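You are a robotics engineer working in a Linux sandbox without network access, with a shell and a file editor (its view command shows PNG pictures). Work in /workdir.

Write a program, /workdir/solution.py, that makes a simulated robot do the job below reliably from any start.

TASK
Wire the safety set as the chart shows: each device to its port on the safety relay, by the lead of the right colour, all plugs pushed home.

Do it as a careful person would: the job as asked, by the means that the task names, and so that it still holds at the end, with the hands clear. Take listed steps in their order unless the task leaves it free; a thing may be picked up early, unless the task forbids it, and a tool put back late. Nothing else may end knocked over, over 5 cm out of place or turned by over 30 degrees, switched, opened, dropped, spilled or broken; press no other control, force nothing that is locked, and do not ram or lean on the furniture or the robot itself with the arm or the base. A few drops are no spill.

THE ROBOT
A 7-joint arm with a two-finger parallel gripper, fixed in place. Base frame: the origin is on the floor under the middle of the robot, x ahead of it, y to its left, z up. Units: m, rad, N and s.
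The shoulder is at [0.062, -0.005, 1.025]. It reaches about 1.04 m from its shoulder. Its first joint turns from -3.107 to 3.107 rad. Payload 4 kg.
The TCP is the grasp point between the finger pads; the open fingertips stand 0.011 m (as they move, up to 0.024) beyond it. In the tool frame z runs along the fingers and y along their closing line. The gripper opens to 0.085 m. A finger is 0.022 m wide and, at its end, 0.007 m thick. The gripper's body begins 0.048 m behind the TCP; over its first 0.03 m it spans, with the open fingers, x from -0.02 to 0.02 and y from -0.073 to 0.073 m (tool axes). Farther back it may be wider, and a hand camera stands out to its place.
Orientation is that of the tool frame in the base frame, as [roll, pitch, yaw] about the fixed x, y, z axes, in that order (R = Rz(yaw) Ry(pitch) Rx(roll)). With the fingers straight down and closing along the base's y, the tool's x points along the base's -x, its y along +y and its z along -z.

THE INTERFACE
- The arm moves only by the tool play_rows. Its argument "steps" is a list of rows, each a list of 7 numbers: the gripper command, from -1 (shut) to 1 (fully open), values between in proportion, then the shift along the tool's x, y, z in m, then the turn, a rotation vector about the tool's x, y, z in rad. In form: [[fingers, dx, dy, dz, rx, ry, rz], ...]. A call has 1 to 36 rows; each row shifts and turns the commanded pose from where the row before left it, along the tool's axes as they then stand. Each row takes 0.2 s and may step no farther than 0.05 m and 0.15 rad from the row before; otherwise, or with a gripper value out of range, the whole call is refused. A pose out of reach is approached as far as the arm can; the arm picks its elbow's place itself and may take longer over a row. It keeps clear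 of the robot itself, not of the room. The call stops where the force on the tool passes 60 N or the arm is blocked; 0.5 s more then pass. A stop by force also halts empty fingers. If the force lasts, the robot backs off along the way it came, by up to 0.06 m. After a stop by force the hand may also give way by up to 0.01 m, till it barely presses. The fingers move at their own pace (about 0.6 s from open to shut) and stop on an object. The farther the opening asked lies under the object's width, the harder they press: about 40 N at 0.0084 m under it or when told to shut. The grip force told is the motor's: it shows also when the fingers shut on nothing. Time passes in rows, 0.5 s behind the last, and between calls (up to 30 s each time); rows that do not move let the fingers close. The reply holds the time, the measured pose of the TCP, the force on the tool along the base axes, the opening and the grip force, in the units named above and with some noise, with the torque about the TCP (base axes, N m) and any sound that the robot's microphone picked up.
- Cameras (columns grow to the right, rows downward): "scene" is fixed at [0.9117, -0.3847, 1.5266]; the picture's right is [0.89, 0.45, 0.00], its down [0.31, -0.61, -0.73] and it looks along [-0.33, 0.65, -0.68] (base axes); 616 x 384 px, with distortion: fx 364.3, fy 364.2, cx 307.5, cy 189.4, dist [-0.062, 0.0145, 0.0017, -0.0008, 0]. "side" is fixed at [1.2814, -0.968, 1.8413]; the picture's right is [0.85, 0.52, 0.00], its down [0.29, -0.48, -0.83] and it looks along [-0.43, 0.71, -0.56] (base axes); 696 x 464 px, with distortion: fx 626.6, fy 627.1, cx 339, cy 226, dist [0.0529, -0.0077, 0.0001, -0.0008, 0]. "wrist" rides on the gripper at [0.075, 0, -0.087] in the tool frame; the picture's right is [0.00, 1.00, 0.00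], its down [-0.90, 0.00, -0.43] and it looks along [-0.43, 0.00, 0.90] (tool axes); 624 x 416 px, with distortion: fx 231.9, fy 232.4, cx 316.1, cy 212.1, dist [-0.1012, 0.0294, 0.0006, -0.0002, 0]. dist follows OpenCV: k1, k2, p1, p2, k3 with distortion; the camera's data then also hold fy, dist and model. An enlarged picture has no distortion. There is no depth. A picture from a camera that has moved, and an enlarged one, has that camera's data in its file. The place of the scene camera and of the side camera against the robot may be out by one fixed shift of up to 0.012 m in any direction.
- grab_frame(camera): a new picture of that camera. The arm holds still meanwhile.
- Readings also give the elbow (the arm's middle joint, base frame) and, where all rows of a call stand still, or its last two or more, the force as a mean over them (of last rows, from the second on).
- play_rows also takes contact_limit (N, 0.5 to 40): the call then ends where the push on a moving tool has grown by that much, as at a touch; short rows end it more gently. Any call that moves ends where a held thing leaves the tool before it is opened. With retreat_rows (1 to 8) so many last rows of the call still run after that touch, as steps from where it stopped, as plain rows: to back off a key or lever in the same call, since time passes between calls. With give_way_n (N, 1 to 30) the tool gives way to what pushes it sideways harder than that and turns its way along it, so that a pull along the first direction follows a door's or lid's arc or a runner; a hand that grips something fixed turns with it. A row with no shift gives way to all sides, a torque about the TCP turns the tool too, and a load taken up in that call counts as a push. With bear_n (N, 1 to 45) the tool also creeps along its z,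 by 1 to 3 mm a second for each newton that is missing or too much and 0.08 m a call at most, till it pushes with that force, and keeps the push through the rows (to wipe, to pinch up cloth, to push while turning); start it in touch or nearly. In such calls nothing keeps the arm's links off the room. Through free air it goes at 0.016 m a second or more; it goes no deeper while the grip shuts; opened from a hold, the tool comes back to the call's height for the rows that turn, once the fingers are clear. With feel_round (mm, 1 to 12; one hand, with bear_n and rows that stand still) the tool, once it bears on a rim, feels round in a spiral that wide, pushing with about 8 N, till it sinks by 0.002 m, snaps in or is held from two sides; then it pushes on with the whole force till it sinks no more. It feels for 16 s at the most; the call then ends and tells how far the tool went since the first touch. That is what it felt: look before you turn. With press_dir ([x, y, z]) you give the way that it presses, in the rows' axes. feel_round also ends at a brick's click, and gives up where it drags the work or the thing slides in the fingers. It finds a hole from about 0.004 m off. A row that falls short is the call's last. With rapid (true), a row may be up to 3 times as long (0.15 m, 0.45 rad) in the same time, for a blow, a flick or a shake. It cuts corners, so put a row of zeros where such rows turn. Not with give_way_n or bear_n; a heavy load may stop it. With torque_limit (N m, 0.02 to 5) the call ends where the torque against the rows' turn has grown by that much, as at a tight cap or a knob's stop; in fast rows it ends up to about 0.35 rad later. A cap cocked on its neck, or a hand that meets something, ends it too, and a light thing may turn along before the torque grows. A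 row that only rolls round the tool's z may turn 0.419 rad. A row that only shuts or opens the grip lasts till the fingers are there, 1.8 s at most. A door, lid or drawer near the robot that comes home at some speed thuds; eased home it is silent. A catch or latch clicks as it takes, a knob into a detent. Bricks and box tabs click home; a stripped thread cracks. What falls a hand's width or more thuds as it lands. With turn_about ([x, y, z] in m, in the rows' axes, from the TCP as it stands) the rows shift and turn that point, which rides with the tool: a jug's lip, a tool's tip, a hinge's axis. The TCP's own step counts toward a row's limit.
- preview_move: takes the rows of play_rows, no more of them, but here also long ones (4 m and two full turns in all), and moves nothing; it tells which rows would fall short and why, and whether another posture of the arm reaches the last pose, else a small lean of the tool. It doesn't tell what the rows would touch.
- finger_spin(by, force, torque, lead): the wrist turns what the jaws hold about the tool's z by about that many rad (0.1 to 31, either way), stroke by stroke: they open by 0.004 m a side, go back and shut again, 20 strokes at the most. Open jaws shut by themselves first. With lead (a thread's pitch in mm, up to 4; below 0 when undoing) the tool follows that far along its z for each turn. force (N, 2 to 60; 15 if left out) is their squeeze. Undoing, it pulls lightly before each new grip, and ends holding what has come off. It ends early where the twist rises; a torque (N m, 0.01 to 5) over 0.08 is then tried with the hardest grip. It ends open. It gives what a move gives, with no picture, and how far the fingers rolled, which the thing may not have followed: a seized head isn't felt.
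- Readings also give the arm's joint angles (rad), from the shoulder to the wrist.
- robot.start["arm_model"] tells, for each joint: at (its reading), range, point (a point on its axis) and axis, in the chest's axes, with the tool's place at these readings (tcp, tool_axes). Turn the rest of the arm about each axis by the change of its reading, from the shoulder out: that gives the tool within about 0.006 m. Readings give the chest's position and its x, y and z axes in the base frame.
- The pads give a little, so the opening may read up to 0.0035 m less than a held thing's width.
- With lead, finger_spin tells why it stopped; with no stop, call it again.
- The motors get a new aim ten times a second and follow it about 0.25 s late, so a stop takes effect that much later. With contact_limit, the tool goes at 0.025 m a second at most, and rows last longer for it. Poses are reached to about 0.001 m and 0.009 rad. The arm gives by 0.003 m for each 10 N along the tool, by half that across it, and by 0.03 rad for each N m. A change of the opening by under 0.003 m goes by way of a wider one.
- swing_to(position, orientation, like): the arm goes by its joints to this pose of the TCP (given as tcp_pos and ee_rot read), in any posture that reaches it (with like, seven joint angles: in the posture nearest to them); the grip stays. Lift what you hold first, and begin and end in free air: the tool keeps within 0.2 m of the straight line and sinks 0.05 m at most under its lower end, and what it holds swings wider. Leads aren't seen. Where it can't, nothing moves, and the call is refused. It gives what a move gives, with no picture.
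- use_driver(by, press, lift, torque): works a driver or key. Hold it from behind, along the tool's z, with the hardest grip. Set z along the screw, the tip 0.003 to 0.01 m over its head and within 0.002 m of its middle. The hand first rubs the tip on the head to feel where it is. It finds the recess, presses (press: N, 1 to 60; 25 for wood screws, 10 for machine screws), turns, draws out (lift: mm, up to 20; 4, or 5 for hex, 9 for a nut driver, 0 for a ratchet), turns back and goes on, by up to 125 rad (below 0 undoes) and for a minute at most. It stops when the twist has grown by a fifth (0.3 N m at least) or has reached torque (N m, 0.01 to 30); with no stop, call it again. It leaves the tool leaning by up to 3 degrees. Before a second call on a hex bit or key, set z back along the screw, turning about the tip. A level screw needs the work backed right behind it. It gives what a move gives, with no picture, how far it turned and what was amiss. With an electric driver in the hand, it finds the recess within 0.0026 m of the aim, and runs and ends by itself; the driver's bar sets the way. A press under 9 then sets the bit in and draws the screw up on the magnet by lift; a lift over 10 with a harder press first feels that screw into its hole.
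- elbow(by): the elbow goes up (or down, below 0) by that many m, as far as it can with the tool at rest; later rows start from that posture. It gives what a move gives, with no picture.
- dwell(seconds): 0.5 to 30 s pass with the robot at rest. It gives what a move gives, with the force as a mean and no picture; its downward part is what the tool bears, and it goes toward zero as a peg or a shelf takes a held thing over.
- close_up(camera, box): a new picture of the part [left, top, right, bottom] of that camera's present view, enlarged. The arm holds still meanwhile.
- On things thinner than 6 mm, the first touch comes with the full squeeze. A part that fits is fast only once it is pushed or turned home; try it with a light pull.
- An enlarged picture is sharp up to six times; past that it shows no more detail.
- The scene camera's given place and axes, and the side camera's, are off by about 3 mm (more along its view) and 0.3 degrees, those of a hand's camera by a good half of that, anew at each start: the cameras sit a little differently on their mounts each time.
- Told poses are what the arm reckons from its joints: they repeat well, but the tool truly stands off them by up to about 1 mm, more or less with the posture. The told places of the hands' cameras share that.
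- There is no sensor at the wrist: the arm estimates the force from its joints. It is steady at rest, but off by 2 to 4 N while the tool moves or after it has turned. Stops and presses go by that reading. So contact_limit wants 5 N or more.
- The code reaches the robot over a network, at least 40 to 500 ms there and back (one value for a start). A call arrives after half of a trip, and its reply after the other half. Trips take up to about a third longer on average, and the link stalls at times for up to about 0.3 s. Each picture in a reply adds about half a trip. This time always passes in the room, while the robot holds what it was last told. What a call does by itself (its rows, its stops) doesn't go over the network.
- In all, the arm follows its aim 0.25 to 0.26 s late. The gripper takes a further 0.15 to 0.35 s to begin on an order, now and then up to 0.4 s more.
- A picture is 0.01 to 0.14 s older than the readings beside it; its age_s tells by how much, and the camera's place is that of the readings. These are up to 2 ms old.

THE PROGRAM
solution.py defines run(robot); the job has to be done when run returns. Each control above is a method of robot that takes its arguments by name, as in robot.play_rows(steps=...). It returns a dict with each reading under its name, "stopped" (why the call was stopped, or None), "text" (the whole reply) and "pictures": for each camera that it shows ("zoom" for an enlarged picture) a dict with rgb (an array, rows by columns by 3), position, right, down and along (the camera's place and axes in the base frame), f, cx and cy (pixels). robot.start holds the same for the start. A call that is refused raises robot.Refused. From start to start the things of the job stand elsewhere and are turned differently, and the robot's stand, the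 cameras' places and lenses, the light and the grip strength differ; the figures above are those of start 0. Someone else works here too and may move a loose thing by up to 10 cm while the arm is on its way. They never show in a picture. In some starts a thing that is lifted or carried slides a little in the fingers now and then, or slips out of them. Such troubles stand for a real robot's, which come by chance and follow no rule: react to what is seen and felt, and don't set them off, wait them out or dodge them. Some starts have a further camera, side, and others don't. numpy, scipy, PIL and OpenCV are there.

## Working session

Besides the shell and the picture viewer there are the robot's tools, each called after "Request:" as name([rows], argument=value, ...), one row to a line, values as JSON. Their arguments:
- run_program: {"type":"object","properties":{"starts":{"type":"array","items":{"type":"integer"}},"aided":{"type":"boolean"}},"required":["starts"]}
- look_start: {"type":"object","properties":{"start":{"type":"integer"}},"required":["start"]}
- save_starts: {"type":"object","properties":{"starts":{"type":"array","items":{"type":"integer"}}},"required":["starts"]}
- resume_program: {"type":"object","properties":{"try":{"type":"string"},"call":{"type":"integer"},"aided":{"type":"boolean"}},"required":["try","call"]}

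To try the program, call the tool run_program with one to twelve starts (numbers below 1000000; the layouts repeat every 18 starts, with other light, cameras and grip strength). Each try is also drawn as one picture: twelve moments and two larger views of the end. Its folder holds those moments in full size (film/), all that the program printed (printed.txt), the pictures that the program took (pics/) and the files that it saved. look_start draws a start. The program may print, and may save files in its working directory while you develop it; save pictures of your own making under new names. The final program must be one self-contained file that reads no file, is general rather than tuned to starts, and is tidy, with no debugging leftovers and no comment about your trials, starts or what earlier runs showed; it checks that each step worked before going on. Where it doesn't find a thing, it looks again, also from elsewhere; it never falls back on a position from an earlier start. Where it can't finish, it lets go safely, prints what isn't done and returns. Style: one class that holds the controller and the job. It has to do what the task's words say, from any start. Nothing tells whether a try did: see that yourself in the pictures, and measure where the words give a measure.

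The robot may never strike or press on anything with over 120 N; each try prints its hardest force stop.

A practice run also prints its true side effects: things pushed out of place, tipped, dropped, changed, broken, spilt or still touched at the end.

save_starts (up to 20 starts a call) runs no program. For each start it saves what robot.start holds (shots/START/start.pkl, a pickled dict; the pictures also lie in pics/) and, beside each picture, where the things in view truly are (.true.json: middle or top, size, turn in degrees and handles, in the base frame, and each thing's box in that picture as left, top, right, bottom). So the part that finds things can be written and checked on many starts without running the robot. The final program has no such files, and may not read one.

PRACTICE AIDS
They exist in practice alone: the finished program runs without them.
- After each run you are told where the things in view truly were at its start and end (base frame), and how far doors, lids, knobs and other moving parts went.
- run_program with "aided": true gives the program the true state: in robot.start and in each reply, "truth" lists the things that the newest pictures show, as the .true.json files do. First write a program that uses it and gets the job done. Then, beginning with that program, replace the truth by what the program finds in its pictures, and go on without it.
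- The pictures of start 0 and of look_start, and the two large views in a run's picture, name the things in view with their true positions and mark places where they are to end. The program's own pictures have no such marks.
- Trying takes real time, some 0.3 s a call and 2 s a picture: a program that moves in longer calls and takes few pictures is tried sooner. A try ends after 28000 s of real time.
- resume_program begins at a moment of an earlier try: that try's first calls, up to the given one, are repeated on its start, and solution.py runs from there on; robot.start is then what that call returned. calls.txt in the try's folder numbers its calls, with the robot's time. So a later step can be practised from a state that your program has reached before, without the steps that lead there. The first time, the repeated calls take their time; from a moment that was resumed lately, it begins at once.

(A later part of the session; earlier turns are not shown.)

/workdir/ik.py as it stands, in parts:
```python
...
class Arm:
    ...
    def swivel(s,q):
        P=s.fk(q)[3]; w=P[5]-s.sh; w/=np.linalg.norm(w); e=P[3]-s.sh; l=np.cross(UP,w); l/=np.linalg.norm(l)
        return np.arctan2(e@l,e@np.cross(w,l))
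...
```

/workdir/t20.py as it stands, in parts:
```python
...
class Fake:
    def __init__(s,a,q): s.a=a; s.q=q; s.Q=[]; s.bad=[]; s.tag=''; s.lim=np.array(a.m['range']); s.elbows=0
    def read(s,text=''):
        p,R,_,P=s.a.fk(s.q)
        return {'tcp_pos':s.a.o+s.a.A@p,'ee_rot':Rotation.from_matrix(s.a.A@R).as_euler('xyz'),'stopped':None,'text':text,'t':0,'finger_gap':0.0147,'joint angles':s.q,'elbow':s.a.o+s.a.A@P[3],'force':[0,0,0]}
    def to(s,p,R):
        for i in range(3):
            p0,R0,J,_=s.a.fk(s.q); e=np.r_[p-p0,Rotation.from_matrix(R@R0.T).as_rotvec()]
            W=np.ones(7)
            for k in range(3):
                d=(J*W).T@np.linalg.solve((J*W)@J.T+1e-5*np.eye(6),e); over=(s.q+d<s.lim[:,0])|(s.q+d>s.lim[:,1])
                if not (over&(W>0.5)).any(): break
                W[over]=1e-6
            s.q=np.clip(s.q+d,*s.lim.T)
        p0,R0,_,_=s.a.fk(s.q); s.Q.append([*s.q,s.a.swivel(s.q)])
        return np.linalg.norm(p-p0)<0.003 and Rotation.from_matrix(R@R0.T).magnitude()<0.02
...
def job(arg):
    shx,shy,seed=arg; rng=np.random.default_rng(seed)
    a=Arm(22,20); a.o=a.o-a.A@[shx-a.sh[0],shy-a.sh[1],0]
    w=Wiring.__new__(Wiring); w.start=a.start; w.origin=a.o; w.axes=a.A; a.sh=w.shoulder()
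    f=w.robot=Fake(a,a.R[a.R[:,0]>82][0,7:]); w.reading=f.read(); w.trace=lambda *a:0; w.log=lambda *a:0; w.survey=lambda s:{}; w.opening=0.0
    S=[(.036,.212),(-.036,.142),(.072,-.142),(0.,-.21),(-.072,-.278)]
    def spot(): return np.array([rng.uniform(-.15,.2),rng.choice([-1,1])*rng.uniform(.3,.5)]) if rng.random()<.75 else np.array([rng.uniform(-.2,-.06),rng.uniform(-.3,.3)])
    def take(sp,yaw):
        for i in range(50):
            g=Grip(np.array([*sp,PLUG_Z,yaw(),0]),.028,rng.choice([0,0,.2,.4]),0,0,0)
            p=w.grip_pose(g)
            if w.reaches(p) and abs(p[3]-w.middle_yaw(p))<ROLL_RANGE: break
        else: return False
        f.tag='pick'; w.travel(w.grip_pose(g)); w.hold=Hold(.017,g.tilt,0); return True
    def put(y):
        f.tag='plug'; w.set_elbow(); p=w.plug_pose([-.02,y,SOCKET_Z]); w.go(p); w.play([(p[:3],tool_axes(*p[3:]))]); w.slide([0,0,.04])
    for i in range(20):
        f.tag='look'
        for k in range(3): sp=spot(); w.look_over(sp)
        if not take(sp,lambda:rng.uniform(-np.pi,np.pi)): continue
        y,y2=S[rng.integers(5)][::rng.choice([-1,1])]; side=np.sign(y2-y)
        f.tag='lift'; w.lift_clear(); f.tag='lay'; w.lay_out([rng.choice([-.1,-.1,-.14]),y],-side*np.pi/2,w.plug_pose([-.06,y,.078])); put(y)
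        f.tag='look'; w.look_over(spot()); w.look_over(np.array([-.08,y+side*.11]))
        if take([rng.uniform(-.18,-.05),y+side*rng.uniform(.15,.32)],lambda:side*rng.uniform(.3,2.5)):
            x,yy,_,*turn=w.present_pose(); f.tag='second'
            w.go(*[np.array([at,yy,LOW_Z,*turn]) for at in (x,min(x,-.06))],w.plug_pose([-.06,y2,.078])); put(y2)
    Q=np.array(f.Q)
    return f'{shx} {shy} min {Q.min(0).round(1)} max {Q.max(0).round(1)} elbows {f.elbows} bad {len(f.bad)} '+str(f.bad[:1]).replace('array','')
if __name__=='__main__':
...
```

```bash
cd /workdir && python3 - <<'E'
s=open('t20.py').read()
s=s.replace("s.Q.append([*s.q,s.a.swivel(s.q)])","s.Q.append([*s.q,s.a.swivel(s.q)]); s.P.append((s.tag,p.round(2),(R[:2,2]).round(2),round(float(np.arctan2(R[0,1],R[1,1])),2)))").replace("s.bad=[];","s.bad=[]; s.P=[];")
s=s.replace("    return f'{shx}","""    if len(sys.argv)>1 and (Q[:,7]>.3).any():
        i=np.argmax(Q[:,7]>.0); j=np.argmax(Q[:,7]>.3); i=max(k for k in range(j) if Q[k,7]<-.3)
        return f'{shx} {shy}\\n'+'\\n'.join(f'   {f.P[k]} {Q[k].round(1)}'.replace('array','') for k in np.linspace(i-8,j,6).astype(int))
    if len(sys.argv)>1: return ''
    return f'{shx}""")
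open('t20.py','w').write(s)
E
python3 t20.py v | grep -v '^$'
```

```text
-0.38 -0.12
   ('lay', ([-0.14,  0.07,  0.17]), ([ 0.01, -0.38]), 2.08) [ 0.3  0.5 -0.8  1.9 -2.6 -1.3  2.7 -0.4]
   ('lay', ([-0.12,  0.06,  0.14]), ([ 0.13, -0.27]), -2.88) [ 0.5  0.4 -0.5  2.1 -2.6 -0.9  1.6 -0.2]
   ('lay', ([-0.09,  0.05,  0.12]), ([ 0.25, -0.15]), -1.61) [ 0.7  0.3 -0.1  2.3 -2.5 -0.6  0.3 -0.1]
   ('lay', ([-0.07,  0.04,  0.1 ]), ([ 0.36, -0.03]), -0.26) [ 1.1  0.4  0.5  2.4 -2.5 -0.1 -1.   0.2]
   ('plug', ([-0.07,  0.04,  0.09]), ([0.39, 0.  ]), -0.0) [ 1.2  0.4  0.6  2.5 -2.2  0.  -1.5  0.2]
   ('plug', ([-0.07,  0.04,  0.09]), ([0.39, 0.  ]), -0.0) [ 1.3  0.4  0.8  2.5 -1.6  0.1 -2.2  0.3]
-0.41 -0.12
   ('second', ([-0.11, -0.07,  0.09]), ([-0.02, -0.2 ]), -2.47) [-0.3  0.6 -1.   2.2 -2.3 -0.9  1.2 -0.6]
   ('second', ([-0.1 , -0.06,  0.09]), ([ 0.04, -0.17]), -2.08) [-0.3  0.6 -0.9  2.2 -2.3 -0.8  0.9 -0.5]
   ('second', ([-0.1 , -0.06,  0.09]), ([ 0.13, -0.13]), -1.57) [-0.2  0.5 -0.7  2.3 -2.3 -0.6  0.3 -0.3]
   ('second', ([-0.09, -0.05,  0.09]), ([ 0.21, -0.08]), -1.04) [-0.1  0.4 -0.5  2.3 -2.2 -0.5 -0.2 -0.2]
   ('second', ([-0.08, -0.04,  0.09]), ([ 0.29, -0.04]), -0.5) [ 0.2  0.4 -0.2  2.4 -2.1 -0.3 -0.9 -0.1]
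   ('second', ([-0.07, -0.04,  0.09]), ([ 0.37, -0.  ]), 0.0) [ 1.1  0.4  1.   2.5 -2.   0.2 -1.4  0.4]
-0.44 -0.12
   ('pick', ([-0.09,  0.1 ,  0.24]), ([0.1 , 0.19]), -0.84) [-0.5  0.6 -1.5  1.9 -2.5 -1.1 -0.4 -0.8]
   ('pick', ([-0.09,  0.1 ,  0.06]), ([0.24, 0.27]), -0.83) [-0.1  0.7 -0.7  2.3 -1.4 -0.3 -1.3 -0.4]
   ('second', ([-0.09,  0.1 ,  0.1 ]), ([0.26, 0.29]), -0.83) [ 0.3  0.4 -0.2  2.3 -1.2  0.1 -1.6 -0.1]
   ('second', ([-0.07,  0.03,  0.09]), ([0.35, 0.08]), -0.24) [ 0.7  0.4  0.4  2.4 -1.2  0.1 -2.1  0.1]
   ('plug', ([-0.07, -0.  ,  0.09]), ([0.39, 0.  ]), -0.0) [ 0.8  0.4  0.5  2.4 -1.4  0.  -2.2  0.2]
   ('plug', ([-0.07, -0.  ,  0.09]), ([0.39, 0.  ]), -0.0) [ 1.   0.5  0.7  2.4 -1.5  0.2 -2.1  0.3]
-0.44 0.06
   ('lay', ([-0.1 ,  0.1 ,  0.17]), ([0.02, 0.37]), -1.5) [-1.   0.5 -1.1  2.  -3.  -0.8  1.4 -0.5]
   ('lay', ([-0.08,  0.13,  0.13]), ([0.22, 0.18]), -0.71) [-0.4  0.4 -0.6  2.3 -3.  -0.3  0.5 -0.2]
   ('lay', ([-0.07,  0.14,  0.09]), ([0.39, 0.  ]), -0.0) [ 0.6  0.4  0.3  2.4 -3.   0.  -0.4  0.1]
   ('plug', ([-0.07,  0.14,  0.09]), ([0.39, 0.  ]), -0.0) [ 0.6  0.4  0.3  2.4 -2.6  0.  -0.8  0.1]
   ('plug', ([-0.07,  0.14,  0.09]), ([0.39, 0.  ]), -0.0) [ 0.6  0.4  0.4  2.4 -2.1  0.1 -1.3  0.2]
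   ('plug', ([-0.07,  0.14,  0.09]), ([0.39, 0.  ]), -0.0) [ 0.9  0.5  0.7  2.4 -1.7  0.2 -1.7  0.3]
-0.5 -0.12
   ('plug', ([-0.14,  0.02,  0.1 ]), ([0.25, 0.28]), -0.86) [-0.3  0.5 -0.6  2.3  0.6  0.1 -3.1 -0.3]
   ('plug', ([-0.14,  0.02,  0.1 ]), ([0.25, 0.28]), -0.86) [-0.3  0.5 -0.6  2.3  0.6  0.1 -3.1 -0.3]
   ('plug', ([-0.13,  0.02,  0.09]), ([0.27, 0.24]), -0.74) [-0.1  0.5 -0.5  2.3  0.4  0.1 -3.1 -0.2]
   ('plug', ([-0.04,  0.  ,  0.06]), ([0.37, 0.04]), -0.12) [ 0.4  0.6  0.2  2.1 -0.3  0.  -3.1  0.1]
   ('plug', ([-0.03, -0.  ,  0.07]), ([0.39, 0.  ]), -0.0) [ 0.5  0.6  0.3  2.1 -0.4  0.1 -3.1  0.2]
   ('look', ([-0.03, -0.  ,  0.2 ]), ([0.39, 0.  ]), -0.0) [ 1.   0.4  0.8  2.  -0.4  0.5 -3.1  0.3]
-0.5 0.06
   ('pick', ([-0.12,  0.25,  0.31]), ([0.06, 0.13]), -0.66) [-0.4  0.4 -1.2  1.6 -2.8 -1.3 -0.1 -0.5]
   ('pick', ([-0.14,  0.27,  0.24]), ([0.13, 0.19]), -0.78) [-0.4  0.4 -1.2  1.9 -2.7 -0.9 -0.1 -0.5]
   ('pick', ([-0.14,  0.27,  0.1 ]), ([0.23, 0.24]), -0.78) [-0.1  0.5 -0.7  2.2 -2.2 -0.3 -0.6 -0.3]
   ('second', ([-0.14,  0.27,  0.06]), ([0.28, 0.27]), -0.77) [ 0.7  0.5  0.3  2.3 -1.9  0.3 -1.   0.1]
   ('second', ([-0.12,  0.25,  0.09]), ([0.31, 0.19]), -0.55) [ 0.7  0.4  0.3  2.3 -1.2  0.2 -1.9  0.1]
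   ('second', ([-0.08,  0.22,  0.09]), ([0.37, 0.04]), -0.11) [ 1.   0.5  0.7  2.2 -1.1  0.3 -2.4  0.3]
```

```bash
cd /workdir && ls && wc -l src/*.py
```

```text
__pycache__
base.py
build.sh
dev.py
dv.py
e1.py
ed.py
ik.py
jl.py
land.py
lg.py
mkexp.py
mont.py
pics
runs
shots
solution.py
src
start0
t1.py
t10.py
t11.py
t12.py
t13.py
t14.py
t15.py
t16.py
t17.py
t18.py
t19.py
t2.py
t20.py
t21.py
t3.py
t4.py
t5.py
t6.py
t7.py
t8.py
t9.py
   77 src/00_head.py
    8 src/05_dev.py
   95 src/10_geom.py
   58 src/20_rack.py
   84 src/30_chart.py
  235 src/40_leads.py
  197 src/60_class.py
   93 src/62_find.py
  188 src/64_grip.py
  232 src/66_wire.py
   33 src/90_dev.py
   26 src/95_job.py
 1326 total
```

```bash
cd /workdir && cat src/00_head.py src/05_dev.py src/10_geom.py src/60_class.py
```

```text
"""Wires the safety set as its chart shows.

The program finds the rack of devices, reads the chart, and then takes the leads one by one:
it grips a plug, lays the lead out in front of the rack, pushes the plug into its relay port,
and does the same with the other plug at the device.

Most places are in the rack's frame: the origin is on the table under the relay's middle port,
x points into the rack, y along it to the left and z up. Lengths are in metres.
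"""
from collections import Counter, namedtuple
from itertools import product

import cv2
import numpy as np
from scipy import ndimage
from scipy.optimize import least_squares, linear_sum_assignment, minimize
from scipy.spatial.transform import Rotation

# The rack: sockets along its face, and its parts as boxes (x0, x1, y0, y1, top).
PORT_Y = (0.072, 0.036, 0.0, -0.036, -0.072)
DEVICE_Y = (0.212, 0.142, -0.142, -0.210, -0.278)
SOCKET_Z = 0.038
RELAY_LENGTH, RELAY_DEPTH, RACK_TOP = 0.200, 0.094, 0.058
RACK_BOXES = ((0.0, 0.094, -0.100, 0.100, 0.060), (0.0, 0.084, -0.308, 0.242, 0.060),
              (-0.006, 0.100, -0.316, 0.250, 0.004),
              (0.050, 0.080, 0.126, 0.158, 0.182), (0.050, 0.080, 0.196, 0.228, 0.182),
              (0.046, 0.080, -0.164, -0.120, 0.092), (0.040, 0.080, -0.230, -0.190, 0.122),
              (0.035, 0.084, -0.303, -0.253, 0.097))
BENCH = (-0.24, 0.39, -0.655, 0.585)
USUAL_BENCH_HEIGHT = 0.75
LANDING_X, LAID_LENGTH, LEAD_DROP, ARCH_DEPTH = -0.10, 0.32, 0.40, 0.16
LAYING_PATH = ((0.0, 0.98), (0.10, 0.95), (0.25, 0.90), (0.42, 0.82), (0.75, 0.62), (0.92, 0.42))
SEARCH_SPOTS = ((0.0, 0.40), (0.0, -0.44), (-0.12, 0.0), (0.17, 0.22), (0.14, -0.26), (0.12, 0.0))

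# The chart: a leaning board with a row for each device (name, coloured bar, port number).
CHART_LEAN, CHART_WIDTH, CHART_HEIGHT = np.radians(60), 0.42, 0.305
CHART_ROWS = (0.207, 0.163, 0.118, 0.074, 0.030)
CHART_NAME, CHART_BAR, CHART_NUMBER = (-0.205, -0.036), (-0.030, 0.118), (0.128, 0.179)

# A plug, measured forwards from the middle of its coloured body, and its cable.
PLUG_RADIUS, NUT_RADIUS, PIN_RADIUS, CABLE_RADIUS = 0.0075, 0.0080, 0.0039, 0.0021
PLUG_Z, BOOT_RADII = 0.0078, (0.0043, 0.00345)
BOOT_END, BODY_END, NUT_END, PIN_END = -0.0245, 0.0135, 0.0226, 0.0336

# The arm, and the hand as boxes in the tool frame (x0, x1, half width, whether it widens with the opening, z0, z1).
UPPER_ARM, FOREARM, TOOL_LENGTH = 0.4208, 0.3144, 0.3095
WRIST_REACH = (0.262, 0.726)
WRIST_BEND, UPPER_ARM_RISE, ELBOW_SWING = 1.93, 1.41, 0.75
ROLL_RANGE = 2.6
FINGERTIP, PAD_HALF_WIDTH, FINGER_THICKNESS = 0.024, 0.011, 0.007
HAND_BOXES = ((-0.011, 0.011, 0.007, True, -0.013, 0.024), (-0.007, 0.007, 0.0135, True, -0.020, 0.0175),
              (-0.014, 0.014, 0.029, True, -0.040, -0.017), (-0.019, 0.019, 0.056, False, -0.050, -0.022),
              (-0.020, 0.020, 0.068, False, -0.100, -0.050), (-0.052, 0.040, 0.038, False, -0.130, -0.075),
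              (0.040, 0.097, 0.046, False, -0.130, -0.084), (-0.048, 0.076, 0.048, False, -0.200, -0.130),
              (-0.048, 0.048, 0.048, False, -0.340, -0.200))

# Finger openings, the gaps read on nothing, a boot and a plug's body, and heights of the TCP.
FULL_OPENING, CATCHING_OPENING, PLUG_OPENING, CABLE_OPENING, SOCKET_OPENING = 0.085, 0.038, 0.028, 0.022, 0.022
EMPTY_GAP, BOOT_GAP, PLUG_GAPS = 0.0012, 0.0055, (0.0125, 0.018)
HOLD_DEPTH, LOW_Z, SAFE_Z, HANG_Z = 0.017, 0.095, 0.31, 0.45
CABLE_TILTS = (0.0, 0.15, -0.15, 0.3, -0.3, 0.45, -0.45, 0.6, -0.6, 0.8, -0.8, -1.0)
SWING_ROWS, STROKE, MOST_STROKES = 6, 0.025, 8

# Seconds from a look over the bench, and from a close look, till the fingers have shut.
REACH_TIME, GRIP_TIME = 9.0, 4.5
MOST_STEPS = 40

HUES = {"red": (340, 10), "orange": (10, 34), "yellow": (34, 70), "green": (95, 175), "blue": (195, 250)}
UP = np.array([0.0, 0.0, 1.0])

# A grip on a plug or a stretch of cable, with the fingers swung along it (tilt) and across it (roll).
# The nearest plug lies ahead of it by tail, and the lead curls back on its left (1) or right (-1).
# Once taken, it holds the part at a depth beyond the TCP.
Grip = namedtuple("Grip", "part opening tilt roll tail curl")
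Hold = namedtuple("Hold", "depth tilt tail")


def self_log(*a):
    np.set_printoptions(precision=4, suppress=True, linewidth=250)
    with open('log.txt', 'a') as f: print(*a, file=f)


DEV_LIMIT = 1300


# ---------------------------------------------------------------- geometry

def turn_z(angle):
    return cv2.Rodrigues(angle * UP)[0]


def heading(yaw, pitch=0.0):
    """Unit vector with the given compass angle and rise."""
    return np.array([np.cos(yaw) * np.cos(pitch), np.sin(yaw) * np.cos(pitch), np.sin(pitch)])


def tool_axes(yaw, swing_x=0.0, swing_y=0.0):
    """Fingers down and hand camera looking towards yaw; then the fingertips swung along x and y by those angles."""
    return cv2.Rodrigues(np.array([swing_y, -swing_x, 0.0]))[0] @ turn_z(yaw) @ np.diag([-1.0, 1.0, -1.0])


def wrap(angle):
    return (angle + np.pi) % (2 * np.pi) - np.pi


def box_corners(box):
    x0, x1, y0, y1, top = box
    return np.array([[x, y, z] for x in (x0, x1) for y in (y0, y1) for z in (0.0, top)])


def project(view, points):
    """Pixel places of points; NaN for those behind the camera or far outside its field."""
    q = (np.asarray(points) - view["eye"]) @ view["axes"].T
    depth = np.where(q[..., 2] > 1e-3, q[..., 2], np.nan)
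    x, y = q[..., 0] / depth, q[..., 1] / depth
    if "dist" in view:
        k1, k2, p1, p2, k3 = view["dist"]
        r2 = np.where(x * x + y * y < 4.0, x * x + y * y, np.nan)
        k = 1 + r2 * (k1 + r2 * (k2 + r2 * k3))
        x, y = x * k + 2 * p1 * x * y + p2 * (r2 + 2 * x * x), y * k + p1 * (r2 + 2 * y * y) + 2 * p2 * x * y
    return np.stack([view["cx"] + view["f"] * x, view["cy"] + view.get("fy", view["f"]) * y], -1)


def rays(view, pixels):
    """Unit lines of sight through pixels."""
    pixels = np.asarray(pixels, float)
    xy = (pixels - [view["cx"], view["cy"]]) / [view["f"], view.get("fy", view["f"])]
    if "dist" in view:
        xy = cv2.undistortPoints(xy.reshape(-1, 1, 2), np.eye(3), np.array(view["dist"], float)).reshape(xy.shape)
    lines = xy @ view["axes"][:2] + view["axes"][2]
    return lines / np.linalg.norm(lines, axis=-1, keepdims=True)


def on_plane(view, pixels, point, normal=UP):
    lines = rays(view, pixels)
    return view["eye"] + lines * ((np.asarray(point) - view["eye"]) @ normal / (lines @ normal))[..., None]


def sample(view, points, image=None):
    """The picture (or an image of its size) as it falls on a grid of points; zero outside it."""
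    pixels = np.nan_to_num(project(view, points), nan=-9.0).astype(np.float32)
    return cv2.remap(view["rgb"] if image is None else image, pixels[..., 0], pixels[..., 1], cv2.INTER_LINEAR)


def grid(origin, down, right, rows, columns):
    """Points origin + i * down + j * right."""
    i, j = np.mgrid[:rows, :columns]
    return np.asarray(origin) + i[..., None] * np.asarray(down) + j[..., None] * np.asarray(right)


def disc(radius):
    return cv2.getStructuringElement(cv2.MORPH_ELLIPSE, (2 * int(radius) + 1,) * 2)


# ---------------------------------------------------------------- colours

def white_balance(rgb):
    """Channel gains that make the greyish part of a picture grey."""
    pixels = rgb.reshape(-1, 3)[::7].astype(np.float32)
    pixels = pixels[pixels.sum(1) > np.percentile(pixels.sum(1), 40)]
    shares = pixels / pixels.mean(1, keepdims=True)
    greyish = np.ptp(shares, axis=1) < 0.3
    return 1 / np.median(shares[greyish] if greyish.sum() > 100 else shares, axis=0)


def colour_mask(rgb, colour, saturation=0.4):
    hue, sat, value = cv2.split(cv2.cvtColor(rgb, cv2.COLOR_RGB2HSV))
    low, high = HUES[colour]
    return (((hue - low) % 360 < (high - low) % 360) & (sat > saturation) & (value * sat > 0.05)).astype(np.uint8)


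def tint(rgb, colour):
    """How strongly each pixel shows the colour."""
    hue, saturation, value = cv2.split(cv2.cvtColor(rgb, cv2.COLOR_RGB2HSV))
    low, high = HUES[colour]
    half = (high - low) % 360 / 2
    off_hue = np.abs((hue - low - half + 180) % 360 - 180)
    return saturation * value * np.clip((half + 6 - off_hue) / 6, 0, 1)


class Wiring:
    """The robot's controller and the wiring job."""

    def __init__(self, robot):
        self.robot = robot
        self.start = self.reading = robot.start
        self.origin, self.axes = np.zeros(3), np.eye(3)
        self.opening = FULL_OPENING
        self.gains = {name: white_balance(p["rgb"]) for name, p in robot.start["pictures"].items()}
        self.lens = robot.start["pictures"]["wrist"]
        position, axes = self.tool()
        self.mount = (axes.T @ (self.lens["position"] - position),
                      np.array([self.lens[k] for k in ("right", "down", "along")]) @ axes)
        self.mount_error = np.zeros(3)
        self.face_views = {}
        self.chart = None
        self.sockets = {}
        self.seated = {}
        self.maps, self.in_sight, self.speeds = {}, {}, {}
        self.hold = Hold(HOLD_DEPTH, 0.0, 0.0)
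        self.last_pick = np.zeros(2)
        self.bad_grips = []
        self.curls, self.landings, self.setbacks = Counter(), Counter(), Counter()

    # ------------------------------------------------------------ frames and pictures

    def tool(self):
        """The tool's place and axes as last read."""
        axes = Rotation.from_euler("xyz", self.reading["ee_rot"]).as_matrix()
        return (self.reading["tcp_pos"] - self.origin) @ self.axes, self.axes.T @ axes

    def shoulder(self):
        start = self.start
        return (np.add(start["chest position"], [*start["arm_model"]["point"][0][:2], 0]) - self.origin) @ self.axes

    def distance(self, place):
        """How far out from the shoulder a place is."""
        return np.linalg.norm(np.asarray(place)[:2] - self.shoulder()[:2])

    def shift_frame(self, shift, turn=0.0):
        """Moves the working frame's origin to shift and turns the frame about the vertical."""
        self.origin, self.axes = self.origin + self.axes @ shift, self.axes @ turn_z(turn)

    def view(self, picture, camera):
        """A picture with balanced colours and its camera's place in the working frame."""
        view = {k: picture[k] for k in ("f", "fy", "cx", "cy", "dist") if k in picture}
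        view["rgb"] = np.asarray(picture["rgb"], np.float32) * (self.gains[camera] / 255).astype(np.float32)
        view["eye"] = (picture["position"] - self.origin) @ self.axes
        view["axes"] = np.array([picture[k] for k in ("right", "down", "along")]) @ self.axes
        if camera == "wrist":
            view["tool_axes"] = self.tool()[1]
            view["eye"] += view["tool_axes"] @ self.mount_error
            view["tool"], view["opening"] = self.tool(), self.reading["finger_gap"]  # DEV
        self.dump(view)  # DEV
        return view

    def look(self, camera="wrist"):
        return self.view(self.robot.grab_frame(camera=camera)["pictures"][camera], camera)

    def look_closely(self, points):
        """An enlarged hand-camera picture that holds the points."""
        position, axes = self.tool()
        now = dict(self.lens, eye=position + axes @ (self.mount[0] + self.mount_error), axes=self.mount[1] @ axes.T)
        size = np.array(self.lens["rgb"].shape[1::-1])
        pixels = np.clip(np.nan_to_num(project(now, points)), 0, size)
        low, high = pixels.min(0), pixels.max(0)
        span = size * np.clip(((high - low) / size).max(), 1 / 6, 0.95)
        corner = np.clip((low + high - span) / 2, 0, size - span)
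        box = [int(v) for v in (*corner, *(corner + span))]
        return self.view(self.robot.close_up(camera="wrist", box=box)["pictures"]["zoom"], "wrist")

    # ------------------------------------------------------------ motion

    def bearing(self, position):
        offset = np.asarray(position)[:2] - self.shoulder()[:2]
        return np.arctan2(offset[1], offset[0])

    def middle_yaw(self, position):
        """The hand's yaw at which the last joint is about mid-range."""
        return self.bearing(position) + 0.1 + (0.8 - self.distance(position)) * (2.4 - 3.6 * position[2])

    def pose(self, position, yaw, tilt=0.0):
        """A tool pose (x, y, z, yaw, swing along x and y), its yaw counted within the last joint's range."""
        middle = self.middle_yaw(position)
        return np.array([*position, middle + wrap(yaw - middle), *tilt * heading(yaw)[:2]])

    def present_pose(self):
        position, axes = self.tool()
        swing = axes[:2, 2] / np.sinc(np.arccos(np.clip(-axes[2, 2], -1, 1)) / np.pi)
        upright = tool_axes(0, *swing).T @ axes
        return self.pose(position, np.arctan2(upright[0, 1], upright[1, 1])) + [0, 0, 0, 0, *swing]

    def reaches(self, pose, roll=ROLL_RANGE + 0.15):
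        """Whether the arm can take a pose with the elbow in its place and the upper arm well off the vertical."""
        axes = tool_axes(*pose[3:])
        span = pose[:3] - TOOL_LENGTH * axes[:, 2] - self.shoulder()
        length, bearing = np.linalg.norm(span), np.arctan2(span[1], span[0])
        if not WRIST_REACH[0] < length < WRIST_REACH[1]:
            return False
        rise = np.arcsin(span[2] / length)
        corner = np.arccos((UPPER_ARM ** 2 + length ** 2 - FOREARM ** 2) / (2 * UPPER_ARM * length))
        aside = np.cos(ELBOW_SWING) * heading(bearing, rise + np.pi / 2) + np.sin(ELBOW_SWING) * heading(bearing - np.pi / 2)
        x, y, z = (span - UPPER_ARM * (np.cos(corner) * span / length + np.sin(corner) * aside)) @ axes / FOREARM
        return rise + corner < UPPER_ARM_RISE and z > np.cos(WRIST_BEND) and abs(np.arctan2(y, -x)) <= roll

    def leaned(self, pose):
        """The pose, with the hand turned and the fingertips swung out or in as little as it takes to reach it.

        A high pose is also kept far enough out for that.
        """
        outwards, pose = heading(self.bearing(pose)), pose.copy()
        pose[:3] += max(0.0, np.interp(pose[2], (0.25, 0.31, 0.35, 0.45), (0.15, 0.25, 0.31, 0.39)) - self.distance(pose)) * outwards
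        pose[3] = np.clip(pose[3], *self.middle_yaw(pose) + np.array([-ROLL_RANGE, ROLL_RANGE]))
        options = (pose + [0, 0, 0, 0, *side * lean * outwards[:2]] for lean in np.arange(0, 1.2, 0.02) for side in (1, -1))
        return next((option for option in options if self.reaches(option, np.pi)), pose)

    def play(self, poses, still=1, **options):
        """Runs through (position, axes) poses in rows of lawful length; returns whether the last one was reached."""
        fingers = float(np.clip(2 * self.opening / FULL_OPENING - 1, -1, 1))
        rows, (position, axes) = [], self.tool()
        for next_position, next_axes in poses:
            shift, turn = next_position - position, Rotation.from_matrix(axes.T @ next_axes).as_rotvec()
            count = int(max(np.linalg.norm(shift) / 0.048, np.linalg.norm(turn) / 0.145)) + 1
            for _ in range(count):
                rows.append([fingers, *(shift @ axes / count).tolist(), *(turn / count).tolist()])
                axes = axes @ Rotation.from_rotvec(turn / count).as_matrix()
            position = next_position
        rows += [[fingers, 0, 0, 0, 0, 0, 0]] * still
        for first in range(0, len(rows), 36):
            self.reading = self.robot.play_rows(steps=rows[first:first + 36], **options)
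            self.trace(position if first + 36 >= len(rows) else None)  # DEV
            if self.reading["stopped"] or "out of reach" in self.reading["text"]:
                return False
        return True

    def go(self, *targets, step=0.04, gently=False, **options):
        """Moves through poses in straight lines, leaning the tool where the arm needs that.

        Gently, the path is averaged over one swing of a hanging lead, which then stays calm.
        """
        path = self.present_pose()[None]
        for target in map(self.leaned, targets):
            change = target - path[-1]
            count = int(max(np.linalg.norm(change[:3]), 0.3 * np.linalg.norm(change[3:])) / step) + 1
            path = np.vstack([path, np.linspace(path[-1], target, count + 1)[1:]])
        if gently:
            path = np.pad(path, ((SWING_ROWS - 1,), (0,)), "edge")
            path = np.lib.stride_tricks.sliding_window_view(path, SWING_ROWS, 0).mean(2)
        return self.play([(pose[:3], tool_axes(*pose[3:])) for pose in map(self.leaned, path[1:])], **options)

    def slide(self, shift, **options):
        return self.go(self.present_pose() + [*shift, 0, 0, 0], **options)

    def set_elbow(self):
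        """Brings the elbow back to its place, up and to one side of the arm's line, once it has drifted."""
        position, axes = self.tool()
        line = position - TOOL_LENGTH * axes[:, 2] - self.shoulder()
        line /= np.linalg.norm(line)
        elbow = (self.reading["elbow"] - self.origin) @ self.axes - self.shoulder()
        elbow -= (elbow @ line) * line
        highest = np.linalg.norm(elbow) * np.linalg.norm(line[:2])
        if abs(np.arccos(np.clip(elbow[2] / highest, -1, 1)) - ELBOW_SWING) > 0.3:
            self.reading = self.robot.elbow(by=float(highest * np.cos(ELBOW_SWING) - elbow[2]))
            self.trace()  # DEV
            self.log('  elbow', round(np.arccos(np.clip(elbow[2] / highest, -1, 1)), 2))  # DEV

    def travel(self, target):
        """Rises to the safe height, goes across to above the target, and comes down to it."""
        risen, above = (pose + [0, 0, max(0.0, SAFE_Z - pose[2]), 0, 0, 0] for pose in (self.present_pose(), target))
        arrived = self.go(risen, above)
        self.set_elbow()
        return arrived and (target[2] >= SAFE_Z or self.go(target))

    def set_fingers(self, opening):
        self.opening = opening
        self.play([], still=4)

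    def arm_pose(self, joints):
        """The tool's place and axes in the base frame at the given joint angles."""
        model = self.start["arm_model"]
        rotation, shift = np.eye(3), np.array(self.start["chest position"])
        for point, axis, change in zip(np.array(model["point"]), np.array(model["axis"]), np.subtract(joints, model["at"])):
            turn = Rotation.from_rotvec(axis * change).as_matrix()
            rotation, shift = rotation @ turn, shift + rotation @ (point - turn @ point)
        return rotation @ model["tcp"] + shift, rotation @ np.array(model["tool_axes"]).T

    def flip_wrist(self, bearing):
        """Turns the wrist over, so that the last joint is mid-range when the camera is on the robot's side."""
        for wrist in ([0.55, 0.25, 2.6], [0.55 - np.pi, -0.25, 2.6 - np.pi]):
            joints = [bearing - 0.6, 0.1, -0.7, 1.85, *wrist]
            position, axes = self.arm_pose(joints)
            self.reading = self.robot.swing_to(position=position.tolist(), like=joints,
                                               orientation=Rotation.from_matrix(axes).as_euler("xyz").tolist())
            self.trace()  # DEV
        position = self.tool()[0]
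        self.play([(position, tool_axes(*self.pose(position, self.bearing(position), 0.8)[3:]))])
```

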